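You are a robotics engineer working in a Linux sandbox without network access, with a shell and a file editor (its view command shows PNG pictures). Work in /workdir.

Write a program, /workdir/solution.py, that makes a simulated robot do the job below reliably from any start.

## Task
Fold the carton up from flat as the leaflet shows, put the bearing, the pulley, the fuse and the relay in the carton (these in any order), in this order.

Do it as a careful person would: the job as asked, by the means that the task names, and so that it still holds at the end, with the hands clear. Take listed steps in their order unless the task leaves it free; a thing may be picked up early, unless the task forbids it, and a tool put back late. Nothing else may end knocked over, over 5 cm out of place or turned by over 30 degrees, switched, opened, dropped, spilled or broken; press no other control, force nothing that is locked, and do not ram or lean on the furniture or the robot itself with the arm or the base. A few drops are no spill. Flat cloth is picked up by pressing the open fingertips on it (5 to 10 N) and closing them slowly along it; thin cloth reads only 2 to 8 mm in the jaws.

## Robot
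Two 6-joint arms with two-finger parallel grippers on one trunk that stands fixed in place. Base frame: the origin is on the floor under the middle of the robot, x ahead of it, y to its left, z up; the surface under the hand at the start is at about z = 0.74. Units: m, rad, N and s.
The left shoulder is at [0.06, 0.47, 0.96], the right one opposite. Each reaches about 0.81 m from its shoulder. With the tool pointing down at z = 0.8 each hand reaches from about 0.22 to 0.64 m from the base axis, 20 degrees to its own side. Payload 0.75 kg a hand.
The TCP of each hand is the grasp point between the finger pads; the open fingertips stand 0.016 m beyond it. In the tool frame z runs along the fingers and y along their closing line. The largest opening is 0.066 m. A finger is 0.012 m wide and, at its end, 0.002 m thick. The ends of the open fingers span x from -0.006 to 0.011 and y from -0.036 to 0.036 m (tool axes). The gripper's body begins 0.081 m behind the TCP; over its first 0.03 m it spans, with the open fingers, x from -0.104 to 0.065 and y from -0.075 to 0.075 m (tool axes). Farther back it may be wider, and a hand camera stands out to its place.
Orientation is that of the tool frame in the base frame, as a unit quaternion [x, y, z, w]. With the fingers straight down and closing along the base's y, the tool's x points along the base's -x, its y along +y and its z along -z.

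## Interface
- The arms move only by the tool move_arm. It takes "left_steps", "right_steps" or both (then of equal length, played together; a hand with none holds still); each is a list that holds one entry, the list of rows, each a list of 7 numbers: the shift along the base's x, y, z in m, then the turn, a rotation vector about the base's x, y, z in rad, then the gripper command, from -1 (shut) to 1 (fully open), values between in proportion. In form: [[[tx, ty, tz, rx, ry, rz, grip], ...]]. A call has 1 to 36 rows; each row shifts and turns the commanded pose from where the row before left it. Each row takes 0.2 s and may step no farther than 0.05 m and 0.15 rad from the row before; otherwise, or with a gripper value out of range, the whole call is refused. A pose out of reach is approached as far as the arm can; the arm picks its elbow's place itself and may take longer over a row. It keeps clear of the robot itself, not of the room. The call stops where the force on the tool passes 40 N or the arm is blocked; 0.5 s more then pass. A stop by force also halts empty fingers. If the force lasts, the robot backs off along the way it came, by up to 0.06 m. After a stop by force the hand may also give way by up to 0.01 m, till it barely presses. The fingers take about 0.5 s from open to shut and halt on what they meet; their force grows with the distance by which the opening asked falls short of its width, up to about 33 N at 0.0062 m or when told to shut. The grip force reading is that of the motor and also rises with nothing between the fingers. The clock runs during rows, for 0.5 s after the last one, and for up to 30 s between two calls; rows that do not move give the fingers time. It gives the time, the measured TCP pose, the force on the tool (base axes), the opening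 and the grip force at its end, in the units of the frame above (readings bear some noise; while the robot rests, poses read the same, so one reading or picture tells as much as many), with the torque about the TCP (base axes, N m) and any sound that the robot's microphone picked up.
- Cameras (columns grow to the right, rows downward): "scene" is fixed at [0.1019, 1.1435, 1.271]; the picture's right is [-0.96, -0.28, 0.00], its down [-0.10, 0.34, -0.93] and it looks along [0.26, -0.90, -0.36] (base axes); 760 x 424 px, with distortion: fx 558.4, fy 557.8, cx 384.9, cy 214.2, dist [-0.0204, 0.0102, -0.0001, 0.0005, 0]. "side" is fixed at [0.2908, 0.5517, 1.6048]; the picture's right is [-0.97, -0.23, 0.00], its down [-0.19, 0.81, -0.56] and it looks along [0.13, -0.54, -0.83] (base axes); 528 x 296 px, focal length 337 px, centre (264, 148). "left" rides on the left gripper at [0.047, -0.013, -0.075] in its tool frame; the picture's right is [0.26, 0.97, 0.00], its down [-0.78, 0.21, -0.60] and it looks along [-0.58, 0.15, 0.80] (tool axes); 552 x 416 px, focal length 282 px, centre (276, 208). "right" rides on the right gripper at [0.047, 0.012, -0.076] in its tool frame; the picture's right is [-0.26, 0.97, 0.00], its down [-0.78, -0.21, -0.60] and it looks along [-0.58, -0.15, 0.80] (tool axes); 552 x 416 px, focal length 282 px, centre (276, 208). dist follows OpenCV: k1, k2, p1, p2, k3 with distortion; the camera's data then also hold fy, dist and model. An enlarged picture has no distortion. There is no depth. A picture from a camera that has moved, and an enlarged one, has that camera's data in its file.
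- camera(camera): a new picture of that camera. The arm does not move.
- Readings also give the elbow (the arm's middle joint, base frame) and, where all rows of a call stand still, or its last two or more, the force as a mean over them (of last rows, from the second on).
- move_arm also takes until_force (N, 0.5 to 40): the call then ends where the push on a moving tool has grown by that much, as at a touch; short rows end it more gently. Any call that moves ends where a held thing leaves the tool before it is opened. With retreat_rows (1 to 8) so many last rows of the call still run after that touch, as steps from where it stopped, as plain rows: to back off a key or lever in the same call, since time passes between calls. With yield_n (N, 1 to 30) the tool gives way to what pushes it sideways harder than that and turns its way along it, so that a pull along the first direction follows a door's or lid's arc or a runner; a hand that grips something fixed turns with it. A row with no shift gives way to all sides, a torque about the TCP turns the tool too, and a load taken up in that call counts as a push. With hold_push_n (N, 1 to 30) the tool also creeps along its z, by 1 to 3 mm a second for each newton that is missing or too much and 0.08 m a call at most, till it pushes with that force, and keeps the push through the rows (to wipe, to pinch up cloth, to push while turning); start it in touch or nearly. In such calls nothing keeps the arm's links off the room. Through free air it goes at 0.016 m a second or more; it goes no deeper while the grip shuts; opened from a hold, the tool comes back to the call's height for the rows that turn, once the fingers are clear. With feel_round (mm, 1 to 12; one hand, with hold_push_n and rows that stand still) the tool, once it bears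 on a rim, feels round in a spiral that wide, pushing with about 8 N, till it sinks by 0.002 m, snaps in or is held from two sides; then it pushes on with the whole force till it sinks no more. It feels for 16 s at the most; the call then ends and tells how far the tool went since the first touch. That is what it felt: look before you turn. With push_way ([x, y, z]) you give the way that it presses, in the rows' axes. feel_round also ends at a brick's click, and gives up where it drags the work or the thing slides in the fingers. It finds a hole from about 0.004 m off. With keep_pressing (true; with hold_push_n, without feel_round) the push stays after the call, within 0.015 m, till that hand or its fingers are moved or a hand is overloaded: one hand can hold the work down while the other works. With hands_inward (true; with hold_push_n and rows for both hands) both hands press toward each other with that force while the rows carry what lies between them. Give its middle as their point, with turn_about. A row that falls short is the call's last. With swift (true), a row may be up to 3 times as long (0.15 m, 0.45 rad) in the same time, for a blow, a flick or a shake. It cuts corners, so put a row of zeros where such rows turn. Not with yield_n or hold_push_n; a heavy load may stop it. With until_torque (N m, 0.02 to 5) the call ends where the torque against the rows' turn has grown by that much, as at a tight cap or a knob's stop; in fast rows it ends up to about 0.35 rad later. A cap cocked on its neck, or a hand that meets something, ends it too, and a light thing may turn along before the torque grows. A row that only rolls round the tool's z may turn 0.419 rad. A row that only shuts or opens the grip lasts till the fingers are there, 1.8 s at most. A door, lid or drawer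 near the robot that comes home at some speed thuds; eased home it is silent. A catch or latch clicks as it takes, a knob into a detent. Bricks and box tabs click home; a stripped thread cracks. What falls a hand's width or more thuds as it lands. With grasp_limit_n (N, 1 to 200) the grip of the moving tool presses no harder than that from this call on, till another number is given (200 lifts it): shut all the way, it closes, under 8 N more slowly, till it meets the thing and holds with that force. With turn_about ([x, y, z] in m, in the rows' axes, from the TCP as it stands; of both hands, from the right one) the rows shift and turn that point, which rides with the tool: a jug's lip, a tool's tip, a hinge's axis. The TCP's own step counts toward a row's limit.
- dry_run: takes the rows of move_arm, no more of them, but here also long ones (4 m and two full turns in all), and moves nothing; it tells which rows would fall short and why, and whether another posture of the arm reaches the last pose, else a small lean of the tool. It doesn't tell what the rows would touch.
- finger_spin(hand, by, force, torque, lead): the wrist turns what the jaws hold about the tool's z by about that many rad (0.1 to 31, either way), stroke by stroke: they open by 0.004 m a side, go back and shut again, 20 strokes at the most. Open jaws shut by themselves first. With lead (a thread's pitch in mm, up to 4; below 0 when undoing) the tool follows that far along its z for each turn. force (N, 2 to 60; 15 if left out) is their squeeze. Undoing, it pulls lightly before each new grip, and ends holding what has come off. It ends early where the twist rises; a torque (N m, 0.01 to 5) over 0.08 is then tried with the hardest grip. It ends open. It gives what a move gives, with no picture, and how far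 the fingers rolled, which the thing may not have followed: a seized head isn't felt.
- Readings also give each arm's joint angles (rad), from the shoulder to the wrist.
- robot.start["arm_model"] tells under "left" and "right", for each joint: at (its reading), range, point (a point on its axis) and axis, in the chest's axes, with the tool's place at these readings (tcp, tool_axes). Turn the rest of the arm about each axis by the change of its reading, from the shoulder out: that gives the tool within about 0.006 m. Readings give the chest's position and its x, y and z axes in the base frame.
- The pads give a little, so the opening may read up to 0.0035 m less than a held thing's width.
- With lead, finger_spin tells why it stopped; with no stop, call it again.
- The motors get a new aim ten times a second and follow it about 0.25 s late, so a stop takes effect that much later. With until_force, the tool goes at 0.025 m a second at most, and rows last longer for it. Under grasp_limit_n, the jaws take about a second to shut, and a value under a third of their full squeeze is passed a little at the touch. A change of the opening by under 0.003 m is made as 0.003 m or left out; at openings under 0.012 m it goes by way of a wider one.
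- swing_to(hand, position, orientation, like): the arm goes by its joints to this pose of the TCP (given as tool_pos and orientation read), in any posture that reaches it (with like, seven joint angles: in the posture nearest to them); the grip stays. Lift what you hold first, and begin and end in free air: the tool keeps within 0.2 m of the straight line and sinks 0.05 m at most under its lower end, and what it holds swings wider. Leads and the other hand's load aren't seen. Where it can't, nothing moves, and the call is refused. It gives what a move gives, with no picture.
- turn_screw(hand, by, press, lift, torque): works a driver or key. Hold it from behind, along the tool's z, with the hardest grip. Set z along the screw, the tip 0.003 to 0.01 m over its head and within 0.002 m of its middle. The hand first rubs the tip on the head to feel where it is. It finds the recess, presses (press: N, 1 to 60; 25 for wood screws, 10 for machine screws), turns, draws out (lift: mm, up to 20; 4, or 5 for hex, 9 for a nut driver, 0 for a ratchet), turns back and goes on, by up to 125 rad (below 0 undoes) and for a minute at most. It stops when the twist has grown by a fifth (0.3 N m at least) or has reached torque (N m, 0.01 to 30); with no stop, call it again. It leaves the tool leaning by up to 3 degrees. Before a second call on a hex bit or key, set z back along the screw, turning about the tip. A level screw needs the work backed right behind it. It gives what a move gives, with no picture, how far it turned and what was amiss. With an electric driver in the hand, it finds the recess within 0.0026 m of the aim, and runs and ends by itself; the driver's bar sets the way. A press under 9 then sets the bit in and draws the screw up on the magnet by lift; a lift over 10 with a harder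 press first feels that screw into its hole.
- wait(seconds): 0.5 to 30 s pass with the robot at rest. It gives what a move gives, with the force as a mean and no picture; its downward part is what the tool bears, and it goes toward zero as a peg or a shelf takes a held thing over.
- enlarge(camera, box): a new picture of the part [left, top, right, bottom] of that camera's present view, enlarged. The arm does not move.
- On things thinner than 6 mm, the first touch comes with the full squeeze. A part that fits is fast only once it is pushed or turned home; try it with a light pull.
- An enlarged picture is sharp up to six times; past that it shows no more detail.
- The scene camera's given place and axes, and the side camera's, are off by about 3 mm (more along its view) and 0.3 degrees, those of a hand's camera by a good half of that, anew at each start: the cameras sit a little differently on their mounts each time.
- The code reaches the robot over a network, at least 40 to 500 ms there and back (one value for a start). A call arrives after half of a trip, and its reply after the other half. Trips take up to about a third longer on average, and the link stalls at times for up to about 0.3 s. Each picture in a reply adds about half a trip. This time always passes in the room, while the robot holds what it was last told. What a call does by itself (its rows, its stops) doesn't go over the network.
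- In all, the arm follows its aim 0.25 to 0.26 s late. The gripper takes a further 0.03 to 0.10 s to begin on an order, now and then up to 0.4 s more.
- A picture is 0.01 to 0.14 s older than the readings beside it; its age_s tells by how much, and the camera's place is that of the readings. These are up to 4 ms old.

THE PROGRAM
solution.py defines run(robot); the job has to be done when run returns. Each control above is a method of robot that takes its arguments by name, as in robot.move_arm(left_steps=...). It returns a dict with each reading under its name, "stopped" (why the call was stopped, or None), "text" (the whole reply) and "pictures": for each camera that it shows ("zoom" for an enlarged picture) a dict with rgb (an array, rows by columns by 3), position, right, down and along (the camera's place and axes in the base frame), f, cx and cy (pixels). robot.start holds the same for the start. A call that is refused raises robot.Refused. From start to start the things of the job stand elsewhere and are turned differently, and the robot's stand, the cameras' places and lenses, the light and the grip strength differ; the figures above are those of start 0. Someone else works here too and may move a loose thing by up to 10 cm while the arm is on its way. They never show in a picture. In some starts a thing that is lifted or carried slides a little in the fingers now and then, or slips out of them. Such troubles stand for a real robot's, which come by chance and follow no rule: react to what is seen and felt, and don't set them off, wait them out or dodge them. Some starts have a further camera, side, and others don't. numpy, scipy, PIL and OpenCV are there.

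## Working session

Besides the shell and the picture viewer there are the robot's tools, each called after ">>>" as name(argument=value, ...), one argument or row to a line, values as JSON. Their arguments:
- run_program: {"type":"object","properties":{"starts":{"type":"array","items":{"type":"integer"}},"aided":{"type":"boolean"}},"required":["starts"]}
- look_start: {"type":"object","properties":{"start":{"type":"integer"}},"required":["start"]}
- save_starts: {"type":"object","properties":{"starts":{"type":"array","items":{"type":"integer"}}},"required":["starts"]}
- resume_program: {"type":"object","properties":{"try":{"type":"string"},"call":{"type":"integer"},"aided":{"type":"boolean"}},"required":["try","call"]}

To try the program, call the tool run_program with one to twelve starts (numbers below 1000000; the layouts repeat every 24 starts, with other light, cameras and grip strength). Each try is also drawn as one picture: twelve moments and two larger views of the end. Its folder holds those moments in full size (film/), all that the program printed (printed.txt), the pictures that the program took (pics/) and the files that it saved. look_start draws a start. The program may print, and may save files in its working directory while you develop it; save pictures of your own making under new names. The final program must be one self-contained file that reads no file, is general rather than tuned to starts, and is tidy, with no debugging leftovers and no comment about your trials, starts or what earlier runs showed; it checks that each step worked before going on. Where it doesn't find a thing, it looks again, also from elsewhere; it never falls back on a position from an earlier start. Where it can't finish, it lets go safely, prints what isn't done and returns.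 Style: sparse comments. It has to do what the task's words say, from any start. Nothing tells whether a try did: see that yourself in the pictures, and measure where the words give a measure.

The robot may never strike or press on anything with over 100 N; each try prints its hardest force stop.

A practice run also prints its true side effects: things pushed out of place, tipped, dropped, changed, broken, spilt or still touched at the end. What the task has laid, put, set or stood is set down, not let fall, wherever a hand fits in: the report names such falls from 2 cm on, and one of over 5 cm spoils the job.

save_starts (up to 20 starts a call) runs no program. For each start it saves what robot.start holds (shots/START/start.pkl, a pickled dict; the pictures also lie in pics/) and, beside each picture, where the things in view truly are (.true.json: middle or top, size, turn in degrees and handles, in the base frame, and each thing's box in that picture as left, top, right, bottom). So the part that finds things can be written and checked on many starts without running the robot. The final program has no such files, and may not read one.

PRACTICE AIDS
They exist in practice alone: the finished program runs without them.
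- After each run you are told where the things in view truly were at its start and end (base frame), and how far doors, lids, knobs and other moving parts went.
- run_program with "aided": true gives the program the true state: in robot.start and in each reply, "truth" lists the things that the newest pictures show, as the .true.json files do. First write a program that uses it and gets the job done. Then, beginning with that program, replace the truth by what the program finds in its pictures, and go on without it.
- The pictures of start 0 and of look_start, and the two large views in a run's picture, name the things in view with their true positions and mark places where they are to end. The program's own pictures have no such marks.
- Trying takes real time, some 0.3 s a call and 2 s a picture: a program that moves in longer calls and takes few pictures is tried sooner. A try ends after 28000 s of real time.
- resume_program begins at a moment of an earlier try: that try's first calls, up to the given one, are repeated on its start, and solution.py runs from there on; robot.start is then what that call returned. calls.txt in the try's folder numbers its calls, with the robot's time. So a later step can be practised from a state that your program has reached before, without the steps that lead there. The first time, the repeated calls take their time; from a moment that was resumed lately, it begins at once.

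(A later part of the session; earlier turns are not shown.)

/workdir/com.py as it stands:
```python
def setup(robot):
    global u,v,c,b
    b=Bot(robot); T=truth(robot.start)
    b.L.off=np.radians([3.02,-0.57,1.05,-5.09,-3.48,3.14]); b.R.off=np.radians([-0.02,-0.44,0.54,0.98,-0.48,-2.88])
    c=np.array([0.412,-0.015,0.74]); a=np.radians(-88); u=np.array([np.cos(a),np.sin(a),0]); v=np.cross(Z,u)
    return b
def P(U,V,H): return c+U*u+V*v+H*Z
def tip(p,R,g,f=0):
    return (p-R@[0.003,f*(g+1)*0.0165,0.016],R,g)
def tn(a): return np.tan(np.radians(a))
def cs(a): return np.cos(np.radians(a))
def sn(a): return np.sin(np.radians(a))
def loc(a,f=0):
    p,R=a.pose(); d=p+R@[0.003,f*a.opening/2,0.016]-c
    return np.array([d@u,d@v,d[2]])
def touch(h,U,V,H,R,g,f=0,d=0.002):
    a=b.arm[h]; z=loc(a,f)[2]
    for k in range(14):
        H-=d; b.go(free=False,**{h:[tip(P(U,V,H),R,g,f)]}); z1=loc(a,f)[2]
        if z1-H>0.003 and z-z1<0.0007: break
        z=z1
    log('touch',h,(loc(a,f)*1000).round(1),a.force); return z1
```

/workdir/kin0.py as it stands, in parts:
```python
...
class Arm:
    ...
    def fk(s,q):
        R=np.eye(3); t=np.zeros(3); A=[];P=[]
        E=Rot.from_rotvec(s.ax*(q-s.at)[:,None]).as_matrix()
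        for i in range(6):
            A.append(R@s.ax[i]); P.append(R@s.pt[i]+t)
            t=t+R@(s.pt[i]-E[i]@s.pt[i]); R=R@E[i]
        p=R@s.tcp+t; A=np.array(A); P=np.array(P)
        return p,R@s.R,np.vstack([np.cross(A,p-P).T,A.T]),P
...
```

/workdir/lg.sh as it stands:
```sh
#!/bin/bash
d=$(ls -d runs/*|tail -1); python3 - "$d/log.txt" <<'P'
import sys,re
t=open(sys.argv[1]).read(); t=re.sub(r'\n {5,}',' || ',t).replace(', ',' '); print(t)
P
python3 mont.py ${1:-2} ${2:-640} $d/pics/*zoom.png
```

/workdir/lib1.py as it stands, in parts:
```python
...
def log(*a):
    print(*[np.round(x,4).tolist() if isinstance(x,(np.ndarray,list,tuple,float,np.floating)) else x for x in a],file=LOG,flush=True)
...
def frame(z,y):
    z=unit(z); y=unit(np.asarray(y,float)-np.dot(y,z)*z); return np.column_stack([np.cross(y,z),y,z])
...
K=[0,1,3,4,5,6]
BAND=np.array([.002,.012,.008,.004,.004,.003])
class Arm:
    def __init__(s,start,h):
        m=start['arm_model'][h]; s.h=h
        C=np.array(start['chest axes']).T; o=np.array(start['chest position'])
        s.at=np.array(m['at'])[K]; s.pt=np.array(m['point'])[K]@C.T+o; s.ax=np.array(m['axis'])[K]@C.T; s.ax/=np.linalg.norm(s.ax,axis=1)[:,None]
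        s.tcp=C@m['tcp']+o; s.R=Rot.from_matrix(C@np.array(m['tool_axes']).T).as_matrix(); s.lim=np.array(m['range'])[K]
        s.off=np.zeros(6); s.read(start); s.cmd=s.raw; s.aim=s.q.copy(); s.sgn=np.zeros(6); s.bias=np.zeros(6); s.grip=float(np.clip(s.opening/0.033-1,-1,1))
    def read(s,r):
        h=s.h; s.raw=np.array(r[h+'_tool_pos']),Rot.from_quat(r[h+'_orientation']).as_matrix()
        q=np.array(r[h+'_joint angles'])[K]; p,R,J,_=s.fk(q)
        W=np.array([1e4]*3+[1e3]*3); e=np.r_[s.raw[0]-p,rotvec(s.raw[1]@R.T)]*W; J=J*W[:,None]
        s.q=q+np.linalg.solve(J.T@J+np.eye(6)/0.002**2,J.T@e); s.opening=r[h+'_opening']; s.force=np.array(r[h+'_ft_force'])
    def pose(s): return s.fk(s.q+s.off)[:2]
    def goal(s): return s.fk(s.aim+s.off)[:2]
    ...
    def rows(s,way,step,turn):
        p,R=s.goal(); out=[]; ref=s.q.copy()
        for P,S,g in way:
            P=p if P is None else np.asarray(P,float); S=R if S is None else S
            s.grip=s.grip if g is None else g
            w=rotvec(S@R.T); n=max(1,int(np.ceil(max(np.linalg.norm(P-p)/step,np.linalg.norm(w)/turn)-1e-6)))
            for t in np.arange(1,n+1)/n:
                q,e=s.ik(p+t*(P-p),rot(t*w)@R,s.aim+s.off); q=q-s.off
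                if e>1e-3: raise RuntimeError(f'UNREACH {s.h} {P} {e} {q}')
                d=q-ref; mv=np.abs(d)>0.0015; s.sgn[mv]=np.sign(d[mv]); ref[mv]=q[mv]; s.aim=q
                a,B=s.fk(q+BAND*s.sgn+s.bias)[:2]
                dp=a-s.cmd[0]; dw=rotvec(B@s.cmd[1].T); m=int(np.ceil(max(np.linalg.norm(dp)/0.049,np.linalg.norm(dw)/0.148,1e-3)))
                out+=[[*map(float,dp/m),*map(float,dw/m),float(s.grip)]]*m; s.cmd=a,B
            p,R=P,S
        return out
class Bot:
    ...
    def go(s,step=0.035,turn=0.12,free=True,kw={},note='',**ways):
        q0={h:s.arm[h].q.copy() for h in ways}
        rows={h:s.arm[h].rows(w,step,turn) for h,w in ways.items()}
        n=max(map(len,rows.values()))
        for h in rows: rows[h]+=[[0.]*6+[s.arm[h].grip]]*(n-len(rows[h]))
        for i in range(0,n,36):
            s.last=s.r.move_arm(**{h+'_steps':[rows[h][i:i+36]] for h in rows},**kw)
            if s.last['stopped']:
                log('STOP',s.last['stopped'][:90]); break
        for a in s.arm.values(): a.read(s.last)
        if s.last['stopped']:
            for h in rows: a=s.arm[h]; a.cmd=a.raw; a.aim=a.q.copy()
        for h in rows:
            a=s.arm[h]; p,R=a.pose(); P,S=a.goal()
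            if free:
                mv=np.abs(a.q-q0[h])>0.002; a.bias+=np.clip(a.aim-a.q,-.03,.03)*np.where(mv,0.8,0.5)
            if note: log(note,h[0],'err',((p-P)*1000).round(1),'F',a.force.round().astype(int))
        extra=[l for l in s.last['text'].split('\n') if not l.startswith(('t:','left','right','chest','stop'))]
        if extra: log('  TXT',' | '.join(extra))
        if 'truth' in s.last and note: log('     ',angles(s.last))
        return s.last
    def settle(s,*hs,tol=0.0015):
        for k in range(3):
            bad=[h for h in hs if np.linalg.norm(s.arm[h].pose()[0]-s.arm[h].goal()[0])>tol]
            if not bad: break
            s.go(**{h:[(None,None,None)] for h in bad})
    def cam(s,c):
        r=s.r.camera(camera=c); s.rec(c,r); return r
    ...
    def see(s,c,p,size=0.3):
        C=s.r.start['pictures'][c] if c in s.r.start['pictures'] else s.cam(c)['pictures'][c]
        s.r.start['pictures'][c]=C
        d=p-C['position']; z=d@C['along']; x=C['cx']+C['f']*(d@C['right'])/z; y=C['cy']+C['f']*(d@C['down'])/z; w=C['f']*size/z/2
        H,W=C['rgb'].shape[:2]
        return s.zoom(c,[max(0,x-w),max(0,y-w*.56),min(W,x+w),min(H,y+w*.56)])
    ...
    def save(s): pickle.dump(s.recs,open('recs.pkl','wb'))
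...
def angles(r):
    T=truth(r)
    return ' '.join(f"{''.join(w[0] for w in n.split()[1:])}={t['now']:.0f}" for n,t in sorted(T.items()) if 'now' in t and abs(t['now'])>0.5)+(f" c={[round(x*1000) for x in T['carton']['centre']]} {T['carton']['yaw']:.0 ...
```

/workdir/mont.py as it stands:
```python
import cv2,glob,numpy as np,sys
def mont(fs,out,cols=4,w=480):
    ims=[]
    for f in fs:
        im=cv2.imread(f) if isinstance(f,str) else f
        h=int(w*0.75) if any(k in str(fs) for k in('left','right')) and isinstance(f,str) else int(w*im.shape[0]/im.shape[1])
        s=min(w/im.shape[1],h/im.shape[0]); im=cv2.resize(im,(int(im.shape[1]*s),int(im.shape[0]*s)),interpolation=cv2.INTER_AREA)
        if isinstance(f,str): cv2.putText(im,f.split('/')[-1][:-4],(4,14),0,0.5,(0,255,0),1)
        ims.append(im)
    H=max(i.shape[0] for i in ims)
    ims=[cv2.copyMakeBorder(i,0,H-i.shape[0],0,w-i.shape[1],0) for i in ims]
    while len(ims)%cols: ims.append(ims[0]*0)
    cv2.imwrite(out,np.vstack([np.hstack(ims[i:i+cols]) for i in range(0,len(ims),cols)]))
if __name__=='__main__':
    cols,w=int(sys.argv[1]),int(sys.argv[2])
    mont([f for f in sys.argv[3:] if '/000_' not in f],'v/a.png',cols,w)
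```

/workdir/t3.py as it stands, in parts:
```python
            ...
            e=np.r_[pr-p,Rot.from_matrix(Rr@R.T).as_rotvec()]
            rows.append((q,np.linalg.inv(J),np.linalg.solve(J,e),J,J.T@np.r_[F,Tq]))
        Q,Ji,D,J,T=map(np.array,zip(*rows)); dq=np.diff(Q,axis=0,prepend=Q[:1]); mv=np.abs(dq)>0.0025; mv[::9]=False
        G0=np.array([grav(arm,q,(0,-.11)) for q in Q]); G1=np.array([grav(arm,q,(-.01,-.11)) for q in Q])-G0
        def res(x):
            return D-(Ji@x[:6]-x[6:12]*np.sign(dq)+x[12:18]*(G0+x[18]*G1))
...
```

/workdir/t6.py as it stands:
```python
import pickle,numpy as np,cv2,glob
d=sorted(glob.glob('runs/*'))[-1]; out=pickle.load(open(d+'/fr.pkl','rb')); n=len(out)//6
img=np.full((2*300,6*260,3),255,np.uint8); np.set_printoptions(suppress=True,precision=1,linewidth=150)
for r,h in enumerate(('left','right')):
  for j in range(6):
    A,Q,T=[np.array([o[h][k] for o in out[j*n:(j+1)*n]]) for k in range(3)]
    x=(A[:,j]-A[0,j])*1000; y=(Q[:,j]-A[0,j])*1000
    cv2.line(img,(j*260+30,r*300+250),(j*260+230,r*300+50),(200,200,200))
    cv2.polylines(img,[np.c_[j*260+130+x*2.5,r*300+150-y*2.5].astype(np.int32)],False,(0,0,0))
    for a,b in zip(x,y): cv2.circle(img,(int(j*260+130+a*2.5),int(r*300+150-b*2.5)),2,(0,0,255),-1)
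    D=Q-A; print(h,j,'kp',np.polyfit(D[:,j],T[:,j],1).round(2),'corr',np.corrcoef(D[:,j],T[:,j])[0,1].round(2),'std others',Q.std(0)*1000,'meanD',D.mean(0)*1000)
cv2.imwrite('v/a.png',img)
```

```bash
cd /workdir; d=$(ls -d runs/*|tail -1); cat $d/log.txt; python3 t6.py; python3 -c "
import cv2,glob,numpy as np
a=cv2.imread('v/a.png'); b=cv2.imread(glob.glob('$d/pics/002_scene.png')[0]); b=(255*(b/255)**.6).astype('uint8'); a=cv2.resize(a,None,fx=.7,fy=.7,interpolation=cv2.INTER_AREA)
cv2.imwrite('v/a.png',np.hstack([a,b[:420,:560]]))"
```

```text
x l err [7.7, 8.3, 21.8] F [1, 6, 13]
       c=[412, -15, 741] -88 0
2, 0.05, 0.04]
right_opening: 0.0659
right_gripper_force: 0.0
right_joint angles: [0.89, 0.197, 0.0, 1.358, -0.002, 1.602, 0.887]
right_elbow: [0.134, -0.3789, 1.2419]
left joints allow a turn about the tool's z of: [0.0, 0.0]
chest position: [-0.0002, 0.0001, 0.96]
chest axes: [[1.0, 0.0, 0.0], [0.0, 1.0, 0.0], [0.0, 0.0, 1.0]]
left 0 kp [ 1.2 -0.1] corr 0.01 std others [24.1  3.5  2.9  1.7  2.1  2. ] meanD [-11.4   3.7 -28.4  19.   69.7 -14.3]
left 1 kp [55.   0.5] corr 0.8 std others [ 0.9 17.5  4.3  1.6  3.2  1.3] meanD [-11.9  -1.1 -28.5  19.1  70.8 -13. ]
left 2 kp [247.6   7.4] corr 0.68 std others [ 0.4  2.2 25.5  1.3  1.8  1.1] meanD [-11.  -13.3 -27.1  18.6  69.6 -13. ]
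left 3 kp [16.  -0.3] corr 0.53 std others [ 0.5  0.6  1.6 23.6  1.1  1.7] meanD [-11.1  -9.5 -31.8  18.6  71.1 -15. ]
left 4 kp [82.3 -5.6] corr 0.54 std others [ 0.5  0.3  1.   1.3 23.9  1.7] meanD [-11.   -8.8 -26.6  18.5  69.3 -14.2]
left 5 kp [1. 0.] corr 0.3 std others [ 0.4  0.4  1.1  1.4  1.5 24.2] meanD [-11.9  -8.1 -28.7  18.2  70.1 -15. ]
right 0 kp [19.   0.2] corr 0.21 std others [23.9  0.8  0.6  2.8  2.2  2.8] meanD [-8.6 10.1 -9.6 13.1 33.9 -9.9]
right 1 kp [79.9 -0.8] corr 0.93 std others [ 0.4 18.9  0.8  1.8  2.4  2.9] meanD [-8.4 12.2 -9.  10.7 33.8 -9.7]
right 2 kp [229.1   2.4] corr 0.74 std others [ 0.3  1.5 22.9  2.2  2.1  3.7] meanD [-8.4  2.5 -8.5 11.1 34.5 -8.6]
right 3 kp [18.8 -0.2] corr 0.57 std others [ 0.2  0.7  1.3 22.6  1.9  2.7] meanD [ -8.4   5.6 -10.1  11.4  33.2  -7.5]
right 4 kp [53.6 -1.7] corr 0.54 std others [ 0.3  0.4  2.   2.1 22.4  1.2] meanD [-8.2  6.7 -8.6 10.5 33.  -7.9]
right 5 kp [2.9 0. ] corr 0.44 std others [ 0.3  0.4  0.8  2.   2.7 22.8] meanD [-8.3  7.6 -8.8 10.5 33.  -8.2]
```

View /workdir/v/a.png

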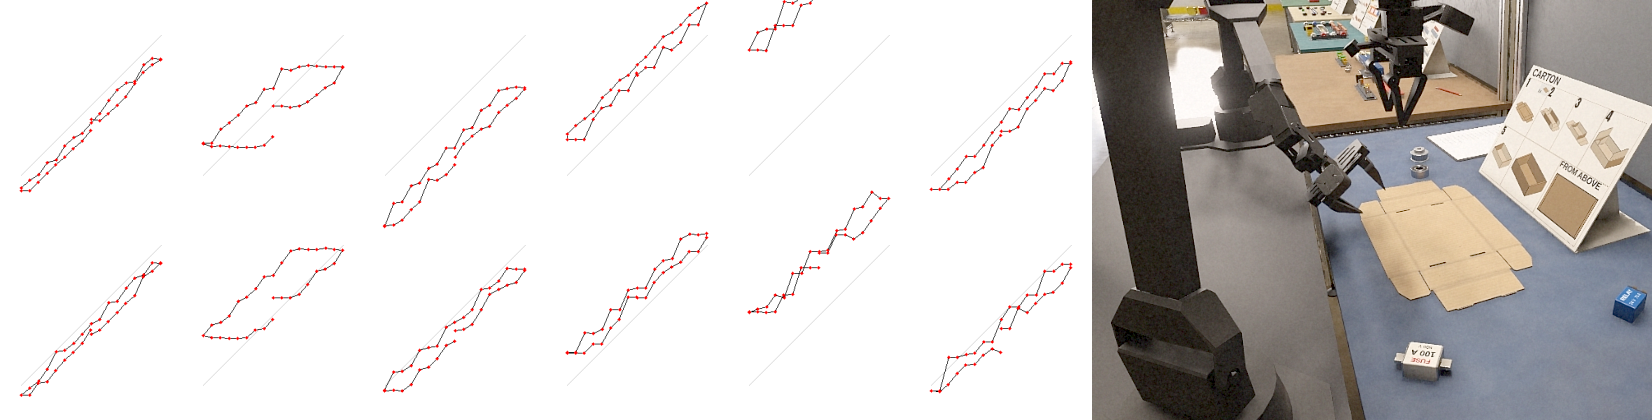

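```bash
cd /workdir; python3 - <<'E'
s=open('t3.py').read()
s=s.replace("rows.append((q,np.linalg.inv(J),","rows.append((q,np.linalg.inv(J)@np.block([[np.eye(3),np.zeros((3,3))],[np.zeros((3,3)),R]]),")
s=s.replace("        def res(x):","        print('init',Rot.from_matrix(arm.R.T@np.diag([-1,1,-1])).as_rotvec()*1000)\n        def res(x):")
open('t3.py','w').write(s)
E
python3 t3.py; python3 -c "
import pickle
for s in range(0,24,3):
    d=pickle.load(open(f'shots/{s}/start.pkl','rb')); print([d[h+k] for h in('left','right') for k in('_tool_pos','_orientation')])"
```

```text
init [13.5  -9.8  -3.75]
1 left off [  0.43  -0.53   7.27  16.38 -11.87   1.48] b [ 2.7  11.72  9.01  3.29  4.33  2.67] g [-0.    2.57  1.35  6.43  4.35 95.57] 0.88 rms [1.95 2.43 2.49 8.43 3.31 8.88]
    kp [ 34.6   40.01 247.24   1.78 -97.56  -2.2 ] corr [ 0.3   0.41  0.94  0.08 -0.44 -0.32]
init [-11.7   -8.8    2.75]
1 right off [ -0.29   0.3    6.06 -12.86  -8.53   0.89] b [ 3.32 12.3   8.14  3.1   3.63  4.12] g [-0.    2.12  1.82  6.07 11.12 10.3 ] -1.79 rms [1.98 3.16 3.   7.51 3.61 9.18]
    kp [ 19.99  36.79 250.07   0.85 -30.74  -0.8 ] corr [ 0.13  0.48  0.9   0.04 -0.12 -0.15]
init [11.25 -9.45 -3.25]
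2 left off [ -0.09   0.88   7.74  13.47 -10.9    0.2 ] b [ 2.74 12.21  7.69  4.26  3.97  4.52] g [ 0.    2.52  1.08 -0.11 -1.62 -1.56] 20.47 rms [2.38 3.44 3.12 8.43 3.18 9.63]
    kp [ 45.66  41.81 238.16   0.47 -93.33  -1.59] corr [ 0.38  0.52  0.9   0.03 -0.44 -0.35]
init [-13.4   -9.9    3.95]
2 right off [ -0.67  -0.47   7.83 -15.56  -9.29   2.07] b [ 3.52 11.78  8.09  3.61  3.23  3.65] g [-0.    2.35  1.81  9.9   3.81 -2.46] -5.96 rms [1.75 3.4  3.91 8.06 4.2  9.29]
    kp [ 28.7   36.44 246.71   0.28 -45.04  -1.1 ] corr [ 0.21  0.47  0.91  0.01 -0.18 -0.19]
[[0.3294, 0.1277, 1.0239], [0.002, 1.0, 0.007, -0.005], [0.3249, -0.1375, 1.0451], [-0.002, 1.0, -0.006, -0.003]]
[[0.3401, 0.0945, 1.0236], [0.002, 1.0, 0.007, -0.005], [0.3247, -0.1382, 1.0239], [-0.001, 1.0, -0.006, -0.004]]
[[0.321, 0.1461, 1.0063], [0.002, 1.0, 0.006, -0.005], [0.2758, -0.084, 1.0692], [-0.003, 1.0, -0.007, -0.004]]
[[0.3633, 0.2052, 1.0168], [0.002, 1.0, 0.004, -0.006], [0.2816, -0.0622, 1.0461], [-0.003, 1.0, -0.006, -0.003]]
[[0.3675, 0.1986, 0.9959], [0.002, 1.0, 0.005, -0.005], [0.3195, -0.1503, 1.0471], [-0.002, 1.0, -0.006, -0.004]]
[[0.4514, 0.331, 0.9795], [0.001, 1.0, 0.004, -0.006], [0.2777, -0.076, 1.0387], [-0.002, 1.0, -0.007, -0.003]]
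[[0.3746, 0.2632, 1.0268], [0.001, 1.0, 0.003, -0.006], [0.3377, -0.0988, 0.9762], [-0.002, 1.0, -0.005, -0.006]]
[[0.3207, 0.1487, 1.033], [0.002, 1.0, 0.006, -0.004], [0.3159, -0.157, 1.0391], [-0.003, 1.0, -0.005, -0.004]]
```

```bash
cd /workdir; cat > t7.py <<'E'
from kin0 import *
from scipy.optimize import least_squares
np.set_printoptions(suppress=True,linewidth=170,precision=2)
def feats(arm,q):
    p,R,J,P=arm.fk(q); A=J[3:].T
    def t(c,n):
        o=np.zeros(6); o[:n]=np.sum(A[:n]*np.cross(c-P[:n],[0,0,-9.81]),1); return o
    h=p-0.11*R[:,2]
    return np.array([t((P[1]+P[2])/2,2),t(P[3],3),t(h,6),t(h-0.1*R[:,0],6)-t(h,6)])
S=[]
for run in(1,2):
    m,ca,cp,out=pickle.load(open(f'runs/005_start{run}/fr.pkl','rb')); st={'arm_model':m,'chest axes':ca,'chest position':cp}
    for h in('left','right'):
        arm=Arm(st,h); rows=[]
        for o in out:
            (p,R),q,F,Tq,(pr,Rr)=o[h]; J=arm.fk(q)[2]
            R=R@arm.R.T@np.diag([-1,1,-1])
            e=np.r_[pr-p,Rot.from_matrix(Rr@R.T).as_rotvec()]
            rows.append((q,np.linalg.inv(J)[:,:3],np.linalg.solve(J,e),feats(arm,q)))
        Q,Ji,D,G=map(np.array,zip(*rows)); dq=np.diff(Q,axis=0,prepend=Q[:1]); mv=np.abs(dq)>0.0025; mv[::9]=False; mv[abs(Q[:,4])<0.35]=False
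        S.append((Ji,D,G,dq,mv,arm))
def res(x,k):
    Ji,D,G,dq,mv,_=S[k]
    return D-(Ji@x[14+3*k:17+3*k]-x[:6]*np.sign(dq)+x[6:12]*(0.8*G[:,0]+0.9*G[:,1]+0.9*G[:,2]+x[12]*G[:,3]))
r=least_squares(lambda x:np.r_[np.concatenate([res(x,k)[S[k][4]] for k in range(4)])*1000,x[6:14]*[10,10,10,10,10,100,1,1]],np.zeros(26),loss='soft_l1',f_scale=3); x=r.x
print('band',x[:6]*1000,'sag',x[6:12]*1000,x[12],'off',x[14:].reshape(4,3)*1000)
for k in range(4):
    R_=res(x,k); a=S[k][5]; G=feats(a,a.at); print(np.array([R_[S[k][4][:,j],j].std() for j in range(6)])*1000, 'start sag',a.fk(a.at)[2]@(x[6:12]*(0.8*G[0]+0.9*G[1]+0.9*G[2]+x[12]*G[3]))*1000)
E
python3 t7.py
```

```text
band [ 2.74 12.05  8.29  3.89  3.92  4.53] sag [-0.    2.17  1.8   2.31  6.9  37.79] -0.21929847601521835 off [[ 0.85  0.28  6.19]
 [-0.22 -0.18  5.89]
 [ 0.47  1.3   5.96]
 [-0.44 -0.93  7.45]]
[1.96 2.55 2.79 5.36 3.61 6.39] start sag [-0.58  0.86 -8.98 17.68 13.47  0.06]
[2.08 3.3  2.84 4.23 2.72 6.55] start sag [ -0.06  -0.2   -8.16 -16.58  13.04  -0.09]
[2.08 3.44 3.48 5.69 3.36 6.66] start sag [ 0.25 -0.19 -8.02 16.38 12.96  0.12]
[2.03 3.54 3.3  4.25 3.89 6.33] start sag [ -0.03  -0.17 -10.36 -19.48  14.01  -0.12]
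```

```bash
cd /workdir
python3 - <<'E'
s=open('lib1.py').read()
s=s.replace("BAND=np.array([.002,.012,.008,.004,.004,.003])","BAND=np.array([.0027,.013,.006,.004,.004,.004]); SAG=np.array([0,2.0,1.6,2.5,6,0])/1000; KP=np.array([43,80,240,15,50,10.])")
s=s.replace("s.cmd=s.raw; s.aim=s.q.copy(); s.sgn","s.cmd=s.fk(s.q-s.sag(s.q))[:2]; s.push=np.zeros(3); s.aim=s.q.copy(); s.sgn")
s=s.replace("    def pose(s):","""    def sag(s,q):
        p,R,J,P=s.fk(q); t=np.zeros(6)
        for m,c,n in((0.8,(P[1]+P[2])/2,2),(0.9,P[3],3),(0.9,p-0.11*R[:,2],6)):
            t[:n]+=np.sum(J[3:].T[:n]*np.cross(c-P[:n],[0,0,-9.81*m]),1)
        return t*SAG
    def pose(s):""")
s=s.replace("a,B=s.fk(q+BAND*s.sgn+s.bias)[:2]","a,B=s.fk(q+BAND*s.sgn+s.bias-s.sag(q)+s.fk(q)[2][:3].T@s.push/KP)[:2]")
s=s.replace("a.bias+=np.clip(a.aim-a.q,-.03,.03)*np.where(mv,0.8,0.5)","a.bias+=np.clip(a.aim-a.q,-.012,.012)*np.where(mv,0.5,0.7)")
open('lib1.py','w').write(s)
s=open('com.py').read()
s=s[:s.index('def touch')]+'''def touch(h,U,V,R,g,f=0,H=-0.003):
    a=b.arm[h]; b.go(free=False,step=0.004,**{h:[tip(P(U,V,H),R,g,f)]}); z=loc(a,f)[2]
    log('touch',h,(loc(a,f)*1000).round(1),a.force); return z
'''
open('com.py','w').write(s)
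E
cat > e4.py <<'E'
def run(robot):
    b=setup(robot); b.cam('side')
    RH=frame(-Z-tn(25)*u,-v)
    RL=frame(-Z+tn(20)*v+tn(15)*u,v)
    b.go(right=[tip(P(.1,-.03,.15),RH,-1),tip(P(.1,-.03,.02),RH,-1)],left=[tip(P(-.09,-.142,.15),RL,1,-1),tip(P(-.08,-.142,.018),RL,1,-1)],note='app')
    b.settle('left','right')
    h=touch('right',.1,-.03,RH,-1,H=0)
    b.R.push=-8*Z
    b.go(right=[tip(P(.1,-.03,h),RH,-1)],free=False,note='hold')
    h=touch('left',-.08,-.142,RL,1,-1)
    def st(V,H,n=''):
        b.go(left=[tip(P(-.08,V,h+H),RL,1,-1)],free=False,step=.005); log(n,V,H,'at',((loc(b.L,-1)-[0,0,h])*1000).round(1),b.L.force.round(),angles(b.last))
    for V in (-.138,-.132,-.126,-.12,-.115): st(V,-.001)
    b.see('scene',P(-.06,-.1,.03),.3)
    for a in (5,10,15,20,30,45,60,75,90):
        st(-.077-.038*cs(a),.045*sn(a),a)
        if a in(15,45,90): b.see('scene',P(-.06,-.1,.03),.3)
    for a in (75,60,45,30): st(-.077-.05*cs(a),.045*sn(a),a)
    b.save()
E
cat lib1.py com.py e4.py > solution.py
```

```text
(no output)
```

>>> run_program(
  starts=[4],
  aided=true,
)

```text
start 4: the program ran to its end; ended at 33 s after 29 calls; force stops 0; side effects: carton45 is still touched; picture: runs/011_start4/film.png
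truly, at the start (base frame, m): carton middle [0.412, -0.015, 0.741], turned -88.0 degrees; bearing middle [0.458, 0.274, 0.75], turned 107.0 degrees; carton inside top [0.416, -0.014, 0.743], turned -88.0 degrees; pulley middle [0.488, 0.381, 0.755], turned 166.0 degrees; fuse middle [0.283, -0.354, 0.754], turned 149.0 degrees; relay middle [0.627, -0.362, 0.756], turned 27.0 degrees; carton left front ear middle [0.302, 0.131, 0.741], turned to 0.0 degrees (shut 90.0, open 0.0); carton left outer wall middle [0.407, 0.133, 0.741], turned to 0.0 degrees (shut 90.0, open 0.0); carton left wall top middle [0.405, 0.165, 0.741], turned to 0.0 degrees (shut 90.0, open 0.0); carton left inner wall middle [0.404, 0.197, 0.741], turned to 0.0 degrees (shut 90.0, open 0.0); carton right front ear middle [0.314, -0.168, 0.741], turned to 0.0 degrees (shut 90.0, open 0.0); carton front wall middle [0.307, -0.019, 0.741], turned to 0.0 degrees (shut 90.0, open 0.0); carton right outer wall middle [0.418, -0.162, 0.741], turned to 0.0 degrees (shut 90.0, open 0.0); carton right wall top middle [0.42, -0.194, 0.741], turned to 0.0 degrees (shut 90.0, open 0.0); carton right inner wall middle [0.421, -0.226, 0.741], turned to 0.0 degrees (shut 90.0, open 0.0); carton left back ear middle [0.511, 0.139, 0.741], turned to 0.0 degrees (shut 90.0, open 0.0)
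truly, at the end (base frame, m): carton middle [0.423, -0.019, 0.741], turned -92.0 degrees; bearing middle [0.458, 0.274, 0.75], turned 107.0 degrees; carton inside top [0.427, -0.019, 0.743], turned -92.0 degrees; pulley middle [0.488, 0.381, 0.755], turned 166.0 degrees; fuse middle [0.283, -0.354, 0.754], turned 149.0 degrees; relay middle [0.627, -0.362, 0.756], turned 27.0 degrees; carton right outer wall middle [0.417, -0.166, 0.742], turned to 0.0 degrees (shut 90.0, open 0.0); carton right wall top middle [0.415, -0.199, 0.742], turned to -0.0 degrees (shut 90.0, open 0.0); carton left front ear middle [0.325, 0.135, 0.742], turned to 0.0 degrees (shut 90.0, open 0.0); carton right front ear middle [0.312, -0.164, 0.742], turned to 0.0 degrees (shut 90.0, open 0.0); carton front wall middle [0.317, -0.014, 0.742], turned to 0.2 degrees (shut 90.0, open 0.0); carton right inner wall middle [0.414, -0.23, 0.742], turned to -0.0 degrees (shut 90.0, open 0.0); carton left outer wall middle [0.429, 0.129, 0.742], turned to -0.0 degrees (shut 90.0, open 0.0); carton right back ear middle [0.521, -0.173, 0.742], turned to 0.0 degrees (shut 90.0, open 0.0); carton left wall top middle [0.431, 0.161, 0.742], turned to -0.0 degrees (shut 90.0, open 0.0); carton back wall middle [0.529, -0.023, 0.742], turned to 0.0 degrees (shut 90.0, open 0.0)
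truly, parts that move: carton left front ear turns from 90 (shut) to 0 (open) degrees: 0 at the start, 0 to 0 on the way, 0 at the end; carton left outer wall turns from 90 (shut) to 0 (open) degrees: 0 at the start, 0 to 0 on the way, -0 at the end; carton left wall top turns from 90 (shut) to 0 (open) degrees: 0 at the start, 0 to 0 on the way, -0 at the end; carton left inner wall turns from 90 (shut) to 0 (open) degrees: 0 at the start, 0 to 0 on the way, -0 at the end; carton right front ear turns from 90 (shut) to 0 (open) degrees: 0 at the start, 0 to 0 on the way, 0 at the end; carton front wall turns from 90 (shut) to 0 (open) degrees: 0 at the start, 0 to 0.2 on the way, 0.2 at the end; carton right outer wall turns from 90 (shut) to 0 (open) degrees: 0 at the start, 0 to 0 on the way, 0 at the end; carton right wall top turns from 90 (shut) to 0 (open) degrees: 0 at the start, 0 to 0 on the way, -0 at the end
```

```bash
cd /workdir; ./lg.sh 2 500
```

```text
app r err [1.6 -2.3 -2.4] F [1 1 4]
app l err [-1.7 -0.1 -1.1] F [-3 4 4] || c=[412 -15 741] -88 0
touch right [98.9 -27.2 5.0] [-7.1 -5.9 9.3]
hold r err [2.4 1.0 -0.1] F [3 4 12] || c=[413 -14 741] -88 0
touch left [-79.3 -140.6 4.8] [-7.5 12.4 25.1]
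 -0.138 -0.001 at [-79.2 -140.7 0.2] [-2.0 -0.0 -4.0]  c=[413 -14 741] -88 0
 -0.132 -0.001 at [-78.2 -136.1 0.2] [-7.0 8.0 6.0]  c=[413 -14 741] -88 0
 -0.126 -0.001 at [-77.7 -135.9 0.2] [-10.0 11.0 11.0]  c=[413 -14 741] -88 0
 -0.12 -0.001 at [-76.5 -134.9 0.4] [-13.0 13.0 14.0]  c=[414 -14 741] -88 0
 -0.115 -0.001 at [-74.6 -132.6 0.2] [-14.0 13.0 14.0]  c=[415 -15 741] -89 0
5 -0.1149 0.0039 at [-79.5 -119.8 1.1] [-1.0 -3.0 -6.0]  c=[423 -19 741] -92 0
10 -0.1144 0.0078 at [-81.3 -114.2 5.3] [-0.0 0.0 -8.0]  c=[423 -19 741] -92 0
15 -0.1137 0.0116 at [-81.3 -114.4 9.5] [-1.0 1.0 -8.0]  c=[423 -19 741] -92 0
20 -0.1127 0.0154 at [-81.7 -113.1 13.1] [-0.0 -1.0 -7.0]  c=[423 -19 741] -92 0
30 -0.1099 0.0225 at [-82.1 -110.1 19.4] [-0.0 -0.0 -8.0]  c=[423 -19 741] -92 0
45 -0.1039 0.0318 at [-82.3 -102.8 29.9] [2.0 -1.0 -6.0]  c=[423 -19 741] -92 0
60 -0.096 0.039 at [-81.6 -96.2 36.4] [-0.0 -0.0 -6.0]  c=[423 -19 741] -92 0
75 -0.0868 0.0435 at [-81.6 -86.3 41.7] [0.0 -1.0 -6.0]  c=[423 -19 741] -92 0
90 -0.077 0.045 at [-81.7 -76.0 43.9] [-5.0 7.0 1.0]  c=[423 -19 741] -92 0
75 -0.0899 0.0435 at [-81.0 -89.1 42.0] [6.0 -10.0 -5.0]  c=[423 -19 741] -92 0
60 -0.102 0.039 at [-80.2 -101.4 38.0] [5.0 -10.0 -5.0]  c=[423 -19 741] -92 0
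45 -0.1124 0.0318 at [-79.8 -111.6 31.1] [1.0 -1.0 4.0]  c=[423 -19 741] -92 0
30 -0.1203 0.0225 at [-80.0 -118.6 22.7] [0.0 -1.0 4.0]  c=[423 -19 741] -92 0
```

View /workdir/v/a.png

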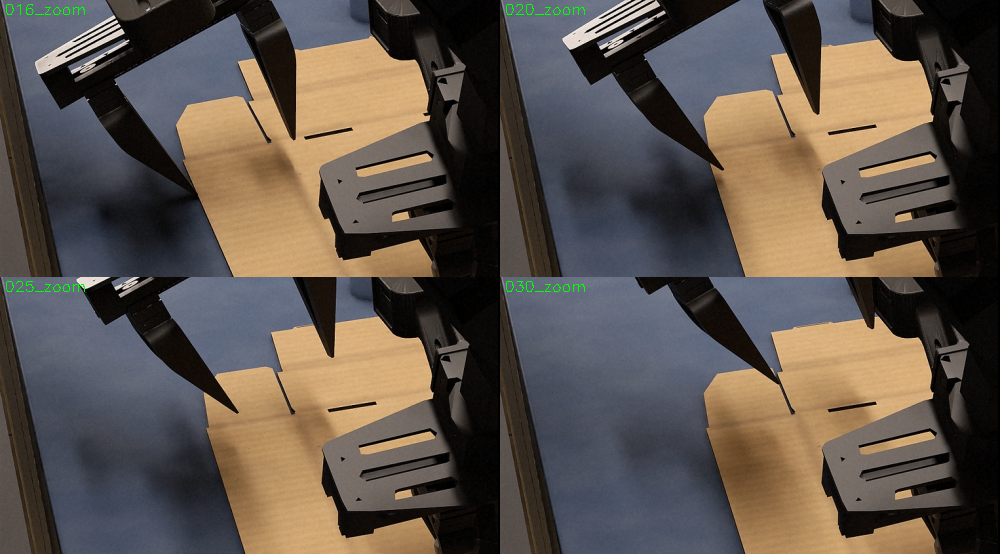

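```bash
cd /workdir; cat > e4.py <<'E'
def run(robot):
    b=setup(robot); b.cam('side')
    RH=frame(-Z-tn(20)*u,-v); V0=-0.0
    b.go(right=[tip(P(0,V0,.15),RH,-1),tip(P(-.02,V0,.02),RH,-1)],left=[tip(P(-.25,V0,.15),frame(-Z+tn(30)*u,-u),1,1)])
    b.settle('right')
    h=touch('right',-.02,V0,RH,-1,H=0.001)
    b.R.push=-14*Z
    b.go(right=[tip(P(-.02,V0,h),RH,-1)],free=False,note='hold')
    for tilt in (30,55):
        RL=frame(-Z+tn(tilt)*u,-u)
        b.go(left=[tip(P(-.25,V0,.06),RL,1,1),tip(P(-.248,V0,.015),RL,1,1)]); b.settle('left')
        h=touch('left',-.248,V0,RL,1,1,H=0)
        def st(U,H,n=''):
            b.go(left=[tip(P(U,V0,h+H),RL,1,1)],free=False,step=.005); log(n,U,H,'at',((loc(b.L,1)-[0,0,h])*1000).round(1),b.L.force.round(),angles(b.last))
        for U in (-.244,-.24,-.236,-.232,-.228): st(U,0)
        b.see('scene',P(-.22,0,.02),.2)
        for H in (.002,.004,.007,.01,.015,.02,.03): st(-.228+H*H/.2,H)
        b.see('scene',P(-.22,0,.02),.2)
        st(-.26,.03)
    b.save()
E
cat lib1.py com.py e4.py > solution.py
```

```text
(no output)
```

>>> run_program(
  starts=[4],
  aided=true,
)

```text
start 4: the program ran to its end; ended at 48 s after 42 calls; force stops 1, the hardest at 41 N; side effects: carton45 is still touched; picture: runs/012_start4/film.png
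truly, at the start (base frame, m): carton middle [0.412, -0.015, 0.741], turned -88.0 degrees; bearing middle [0.458, 0.274, 0.75], turned 107.0 degrees; carton inside top [0.416, -0.014, 0.743], turned -88.0 degrees; pulley middle [0.488, 0.381, 0.755], turned 166.0 degrees; fuse middle [0.283, -0.354, 0.754], turned 149.0 degrees; relay middle [0.627, -0.362, 0.756], turned 27.0 degrees; carton left front ear middle [0.302, 0.131, 0.741], turned to 0.0 degrees (shut 90.0, open 0.0); carton left outer wall middle [0.407, 0.133, 0.741], turned to 0.0 degrees (shut 90.0, open 0.0); carton left wall top middle [0.405, 0.165, 0.741], turned to 0.0 degrees (shut 90.0, open 0.0); carton left inner wall middle [0.404, 0.197, 0.741], turned to 0.0 degrees (shut 90.0, open 0.0); carton right front ear middle [0.314, -0.168, 0.741], turned to 0.0 degrees (shut 90.0, open 0.0); carton front wall middle [0.307, -0.019, 0.741], turned to 0.0 degrees (shut 90.0, open 0.0); carton right outer wall middle [0.418, -0.162, 0.741], turned to 0.0 degrees (shut 90.0, open 0.0); carton right wall top middle [0.42, -0.194, 0.741], turned to 0.0 degrees (shut 90.0, open 0.0); carton right inner wall middle [0.421, -0.226, 0.741], turned to 0.0 degrees (shut 90.0, open 0.0); carton left back ear middle [0.511, 0.139, 0.741], turned to 0.0 degrees (shut 90.0, open 0.0)
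truly, at the end (base frame, m): carton middle [0.416, -0.022, 0.741], turned -88.0 degrees; bearing middle [0.458, 0.274, 0.75], turned 107.0 degrees; carton inside top [0.42, -0.022, 0.743], turned -88.0 degrees; pulley middle [0.488, 0.381, 0.755], turned 166.0 degrees; fuse middle [0.283, -0.354, 0.754], turned 149.0 degrees; relay middle [0.627, -0.362, 0.756], turned 27.0 degrees; carton left inner wall middle [0.408, 0.19, 0.742], turned to 0.3 degrees (shut 90.0, open 0.0); carton left wall top middle [0.409, 0.158, 0.742], turned to 0.1 degrees (shut 90.0, open 0.0); carton back wall middle [0.522, -0.018, 0.742], turned to 0.0 degrees (shut 90.0, open 0.0); carton front wall middle [0.311, -0.026, 0.742], turned to 0.2 degrees (shut 90.0, open 0.0); carton left outer wall middle [0.411, 0.126, 0.742], turned to 0.0 degrees (shut 90.0, open 0.0); carton left back ear middle [0.515, 0.132, 0.742], turned to 0.2 degrees (shut 90.0, open 0.0); carton left front ear middle [0.306, 0.124, 0.742], turned to 0.7 degrees (shut 90.0, open 0.0); carton right outer wall middle [0.422, -0.169, 0.742], turned to 0.0 degrees (shut 90.0, open 0.0); carton right back ear middle [0.526, -0.167, 0.742], turned to 0.0 degrees (shut 90.0, open 0.0); carton right front ear middle [0.318, -0.175, 0.742], turned to 0.0 degrees (shut 90.0, open 0.0)
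truly, parts that move: carton left front ear turns from 90 (shut) to 0 (open) degrees: 0 at the start, 0 to 0.7 on the way, 0.7 at the end; carton left outer wall turns from 90 (shut) to 0 (open) degrees: 0 at the start, 0 to 0.5 on the way, 0 at the end; carton left wall top turns from 90 (shut) to 0 (open) degrees: 0 at the start, 0 to 0.9 on the way, 0.1 at the end; carton left inner wall turns from 90 (shut) to 0 (open) degrees: 0 at the start, 0 to 0.7 on the way, 0.3 at the end; carton right front ear turns from 90 (shut) to 0 (open) degrees: 0 at the start, 0 to 0 on the way, 0 at the end; carton front wall turns from 90 (shut) to 0 (open) degrees: 0 at the start, 0 to 0.2 on the way, 0.2 at the end; carton right outer wall turns from 90 (shut) to 0 (open) degrees: 0 at the start, 0 to 0.1 on the way, 0 at the end; carton right wall top turns from 90 (shut) to 0 (open) degrees: 0 at the start, 0 to 0 on the way, -0 at the end
```

```bash
cd /workdir; ./lg.sh 2 500
```

```text
touch right [-20.9 1.6 3.5] [-3.3 -4.4 6.1]
hold r err [2.0 0.8 -0.5] F [-3 -4 38] || c=[413 -14 741] -88 0
touch left [-248.2 -1.1 2.5] [-6.8 6.0 14.8]
 -0.244 0 at [-248.0 -1.1 -0.0] [-12.0 8.0 11.0]  c=[413 -14 741] -88 0
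 -0.24 0 at [-245.8 0.9 -0.1] [-12.0 10.0 10.0]  c=[413 -14 741] -88 0
 -0.236 0 at [-242.1 3.2 -0.1] [-6.0 5.0 3.0]  c=[413 -14 741] -88 0
 -0.232 0 at [-238.7 3.3 0.0] [-10.0 8.0 9.0]  c=[413 -14 741] -88 0
 -0.228 0 at [-238.8 3.6 -0.1] [-12.0 12.0 12.0]  c=[413 -14 741] -88 0
 -0.228 0.002 at [-238.8 3.6 -0.1] [-8.0 11.0 9.0]  c=[413 -14 741] -88 0
STOP stopped in row 1 (right hand): the force on the tool passed its limit at 41 N (the reading
 -0.2279 0.004 at [-238.1 3.8 0.2] [2.0 -1.0 1.0] lfe=1 c=[415 -14 741] -87 0
 -0.2278 0.007 at [-225.3 3.6 12.3] [-2.0 -1.0 -8.0] lfe=1 liw=1 lwt=1 c=[416 -17 741] -88 0
 -0.2275 0.01 at [-225.3 3.3 15.8] [8.0 -3.0 -6.0] lfe=1 liw=1 lwt=1 c=[416 -17 741] -88 0
 -0.2269 0.015 at [-225.8 2.0 20.4] [5.0 -3.0 -7.0] lfe=1 liw=1 lwt=1 c=[416 -17 741] -88 0
 -0.226 0.02 at [-224.8 3.1 25.0] [1.0 0.0 -6.0] lfe=1 liw=1 lwt=1 c=[416 -17 741] -88 0
 -0.2235 0.03 at [-222.3 3.6 35.3] [-0.0 -0.0 -6.0] lfe=1 liw=1 lwt=1 c=[416 -17 741] -88 0
 -0.26 0.03 at [-257.2 4.0 37.0] [8.0 -4.0 -6.0] lfe=1 liw=1 lwt=1 c=[416 -17 741] -88 0
touch left [-248.4 0.9 2.7] [-8.8 4.4 11.5]
 -0.244 0 at [-242.8 0.1 0.6] [-1.0 1.0 -6.0] lfe=1 liw=1 lwt=1 c=[416 -17 741] -88 0
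 -0.24 0 at [-239.1 1.2 1.0] [-0.0 1.0 -5.0] lfe=1 liw=1 lwt=1 c=[416 -17 741] -88 0
 -0.236 0 at [-235.3 1.1 1.3] [-0.0 1.0 -5.0] lfe=1 liw=1 lwt=1 c=[416 -17 741] -88 0
 -0.232 0 at [-235.1 3.0 0.1] [-5.0 4.0 5.0] lfe=1 c=[416 -17 741] -88 0
 -0.228 0 at [-232.0 3.8 0.2] [-6.0 4.0 6.0] lfe=1 c=[416 -20 741] -88 0
 -0.228 0.002 at [-230.1 1.4 2.5] [8.0 0.0 -7.0] lfe=1 c=[416 -22 741] -88 0
 -0.2279 0.004 at [-228.1 0.6 4.7] [5.0 -1.0 -8.0] lfe=1 c=[416 -22 741] -88 0
 -0.2278 0.007 at [-228.1 0.2 7.3] [7.0 -1.0 -8.0] lfe=1 c=[416 -22 741] -88 0
 -0.2275 0.01 at [-227.5 0.5 10.5] [7.0 -1.0 -8.0] lfe=1 c=[416 -22 741] -88 0
 -0.2269 0.015 at [-226.6 0.4 15.4] [7.0 -1.0 -9.0] lfe=1 c=[416 -22 741] -88 0
 -0.226 0.02 at [-225.7 0.8 20.4] [7.0 -2.0 -8.0] lfe=1 c=[416 -22 741] -88 0
 -0.2235 0.03 at [-223.1 0.4 30.7] [7.0 -1.0 -7.0] lfe=1 c=[416 -22 741] -88 0
 -0.26 0.03 at [-260.3 0.5 30.7] [6.0 -1.0 -8.0] lfe=1 c=[416 -22 741] -88 0
```

View /workdir/v/a.png

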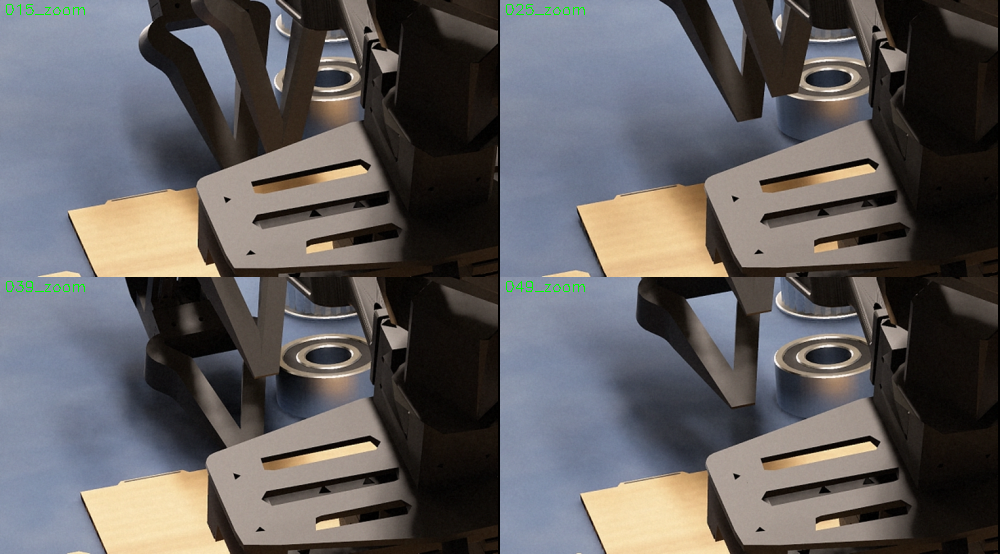

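```bash
cd /workdir; sed -i 's/KP=np.array(\[43,80,240,15,50,10.\])/KP=np.array([43,265,227,10,37,10.])/' lib1.py; sed -i 's/b.R.push=-14\*Z/b.R.push=-16*Z/; s/for tilt in (30,55)/for tilt in (55,30,12)/; s/for U in (-.244,-.24,-.236,-.232,-.228): st(U,0)/for U in (-.240,-.234,-.228): st(U,0)/; s/for H in (.002,.004,.007,.01,.015,.02,.03)/for H in (.002,.004,.006,.008,.01,.015,.025)/' e4.py; sed -i "s/        b.see('scene',P(-.22,0,.02),.2)/        b.see('side',P(-.22,0,.02),.25)/" e4.py; cat lib1.py com.py e4.py > solution.py
```

```text
(no output)
```

>>> run_program(
  starts=[4],
  aided=true,
)

```text
start 4: the program ran to its end; ended at 60 s after 52 calls; force stops 0; side effects: carton45 is still touched; picture: runs/013_start4/film.png
truly, at the start (base frame, m): carton middle [0.412, -0.015, 0.741], turned -88.0 degrees; bearing middle [0.458, 0.274, 0.75], turned 107.0 degrees; carton inside top [0.416, -0.014, 0.743], turned -88.0 degrees; pulley middle [0.488, 0.381, 0.755], turned 166.0 degrees; fuse middle [0.283, -0.354, 0.754], turned 149.0 degrees; relay middle [0.627, -0.362, 0.756], turned 27.0 degrees; carton left front ear middle [0.302, 0.131, 0.741], turned to 0.0 degrees (shut 90.0, open 0.0); carton left outer wall middle [0.407, 0.133, 0.741], turned to 0.0 degrees (shut 90.0, open 0.0); carton left wall top middle [0.405, 0.165, 0.741], turned to 0.0 degrees (shut 90.0, open 0.0); carton left inner wall middle [0.404, 0.197, 0.741], turned to 0.0 degrees (shut 90.0, open 0.0); carton right front ear middle [0.314, -0.168, 0.741], turned to 0.0 degrees (shut 90.0, open 0.0); carton front wall middle [0.307, -0.019, 0.741], turned to 0.0 degrees (shut 90.0, open 0.0); carton right outer wall middle [0.418, -0.162, 0.741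], turned to 0.0 degrees (shut 90.0, open 0.0); carton right wall top middle [0.42, -0.194, 0.741], turned to 0.0 degrees (shut 90.0, open 0.0); carton right inner wall middle [0.421, -0.226, 0.741], turned to 0.0 degrees (shut 90.0, open 0.0); carton left back ear middle [0.511, 0.139, 0.741], turned to 0.0 degrees (shut 90.0, open 0.0)
truly, at the end (base frame, m): carton middle [0.412, -0.021, 0.741], turned -88.0 degrees; bearing middle [0.458, 0.274, 0.75], turned 107.0 degrees; carton inside top [0.416, -0.021, 0.743], turned -88.0 degrees; pulley middle [0.488, 0.381, 0.755], turned 166.0 degrees; fuse middle [0.283, -0.354, 0.754], turned 149.0 degrees; relay middle [0.627, -0.362, 0.756], turned 27.0 degrees; carton left inner wall middle [0.404, 0.191, 0.743], turned to 1.3 degrees (shut 90.0, open 0.0); carton left wall top middle [0.405, 0.159, 0.742], turned to 1.2 degrees (shut 90.0, open 0.0); carton left outer wall middle [0.407, 0.127, 0.742], turned to 0.1 degrees (shut 90.0, open 0.0); carton front wall middle [0.306, -0.025, 0.742], turned to 0.0 degrees (shut 90.0, open 0.0); carton back wall middle [0.518, -0.017, 0.742], turned to 0.0 degrees (shut 90.0, open 0.0); carton left back ear middle [0.511, 0.132, 0.742], turned to 0.0 degrees (shut 90.0, open 0.0); carton left front ear middle [0.302, 0.125, 0.742], turned to 0.0 degrees (shut 90.0, open 0.0); carton right outer wall middle [0.417, -0.168, 0.742], turned to 0.1 degrees (shut 90.0, open 0.0); carton right front ear middle [0.313, -0.174, 0.742], turned to 0.0 degrees (shut 90.0, open 0.0); carton right back ear middle [0.522, -0.166, 0.742], turned to 0.0 degrees (shut 90.0, open 0.0)
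truly, parts that move: carton left front ear turns from 90 (shut) to 0 (open) degrees: 0 at the start, 0 to 0 on the way, 0 at the end; carton left outer wall turns from 90 (shut) to 0 (open) degrees: 0 at the start, 0 to 7.4 on the way, 0.1 at the end; carton left wall top turns from 90 (shut) to 0 (open) degrees: 0 at the start, 0 to 5 on the way, 1.2 at the end; carton left inner wall turns from 90 (shut) to 0 (open) degrees: 0 at the start, 0 to 4.5 on the way, 1.3 at the end; carton right front ear turns from 90 (shut) to 0 (open) degrees: 0 at the start, 0 to 0 on the way, 0 at the end; carton front wall turns from 90 (shut) to 0 (open) degrees: 0 at the start, 0 to 0 on the way, 0 at the end; carton right outer wall turns from 90 (shut) to 0 (open) degrees: 0 at the start, 0 to 0.1 on the way, 0.1 at the end; carton right wall top turns from 90 (shut) to 0 (open) degrees: 0 at the start, 0 to 0 on the way, 0 at the end
```

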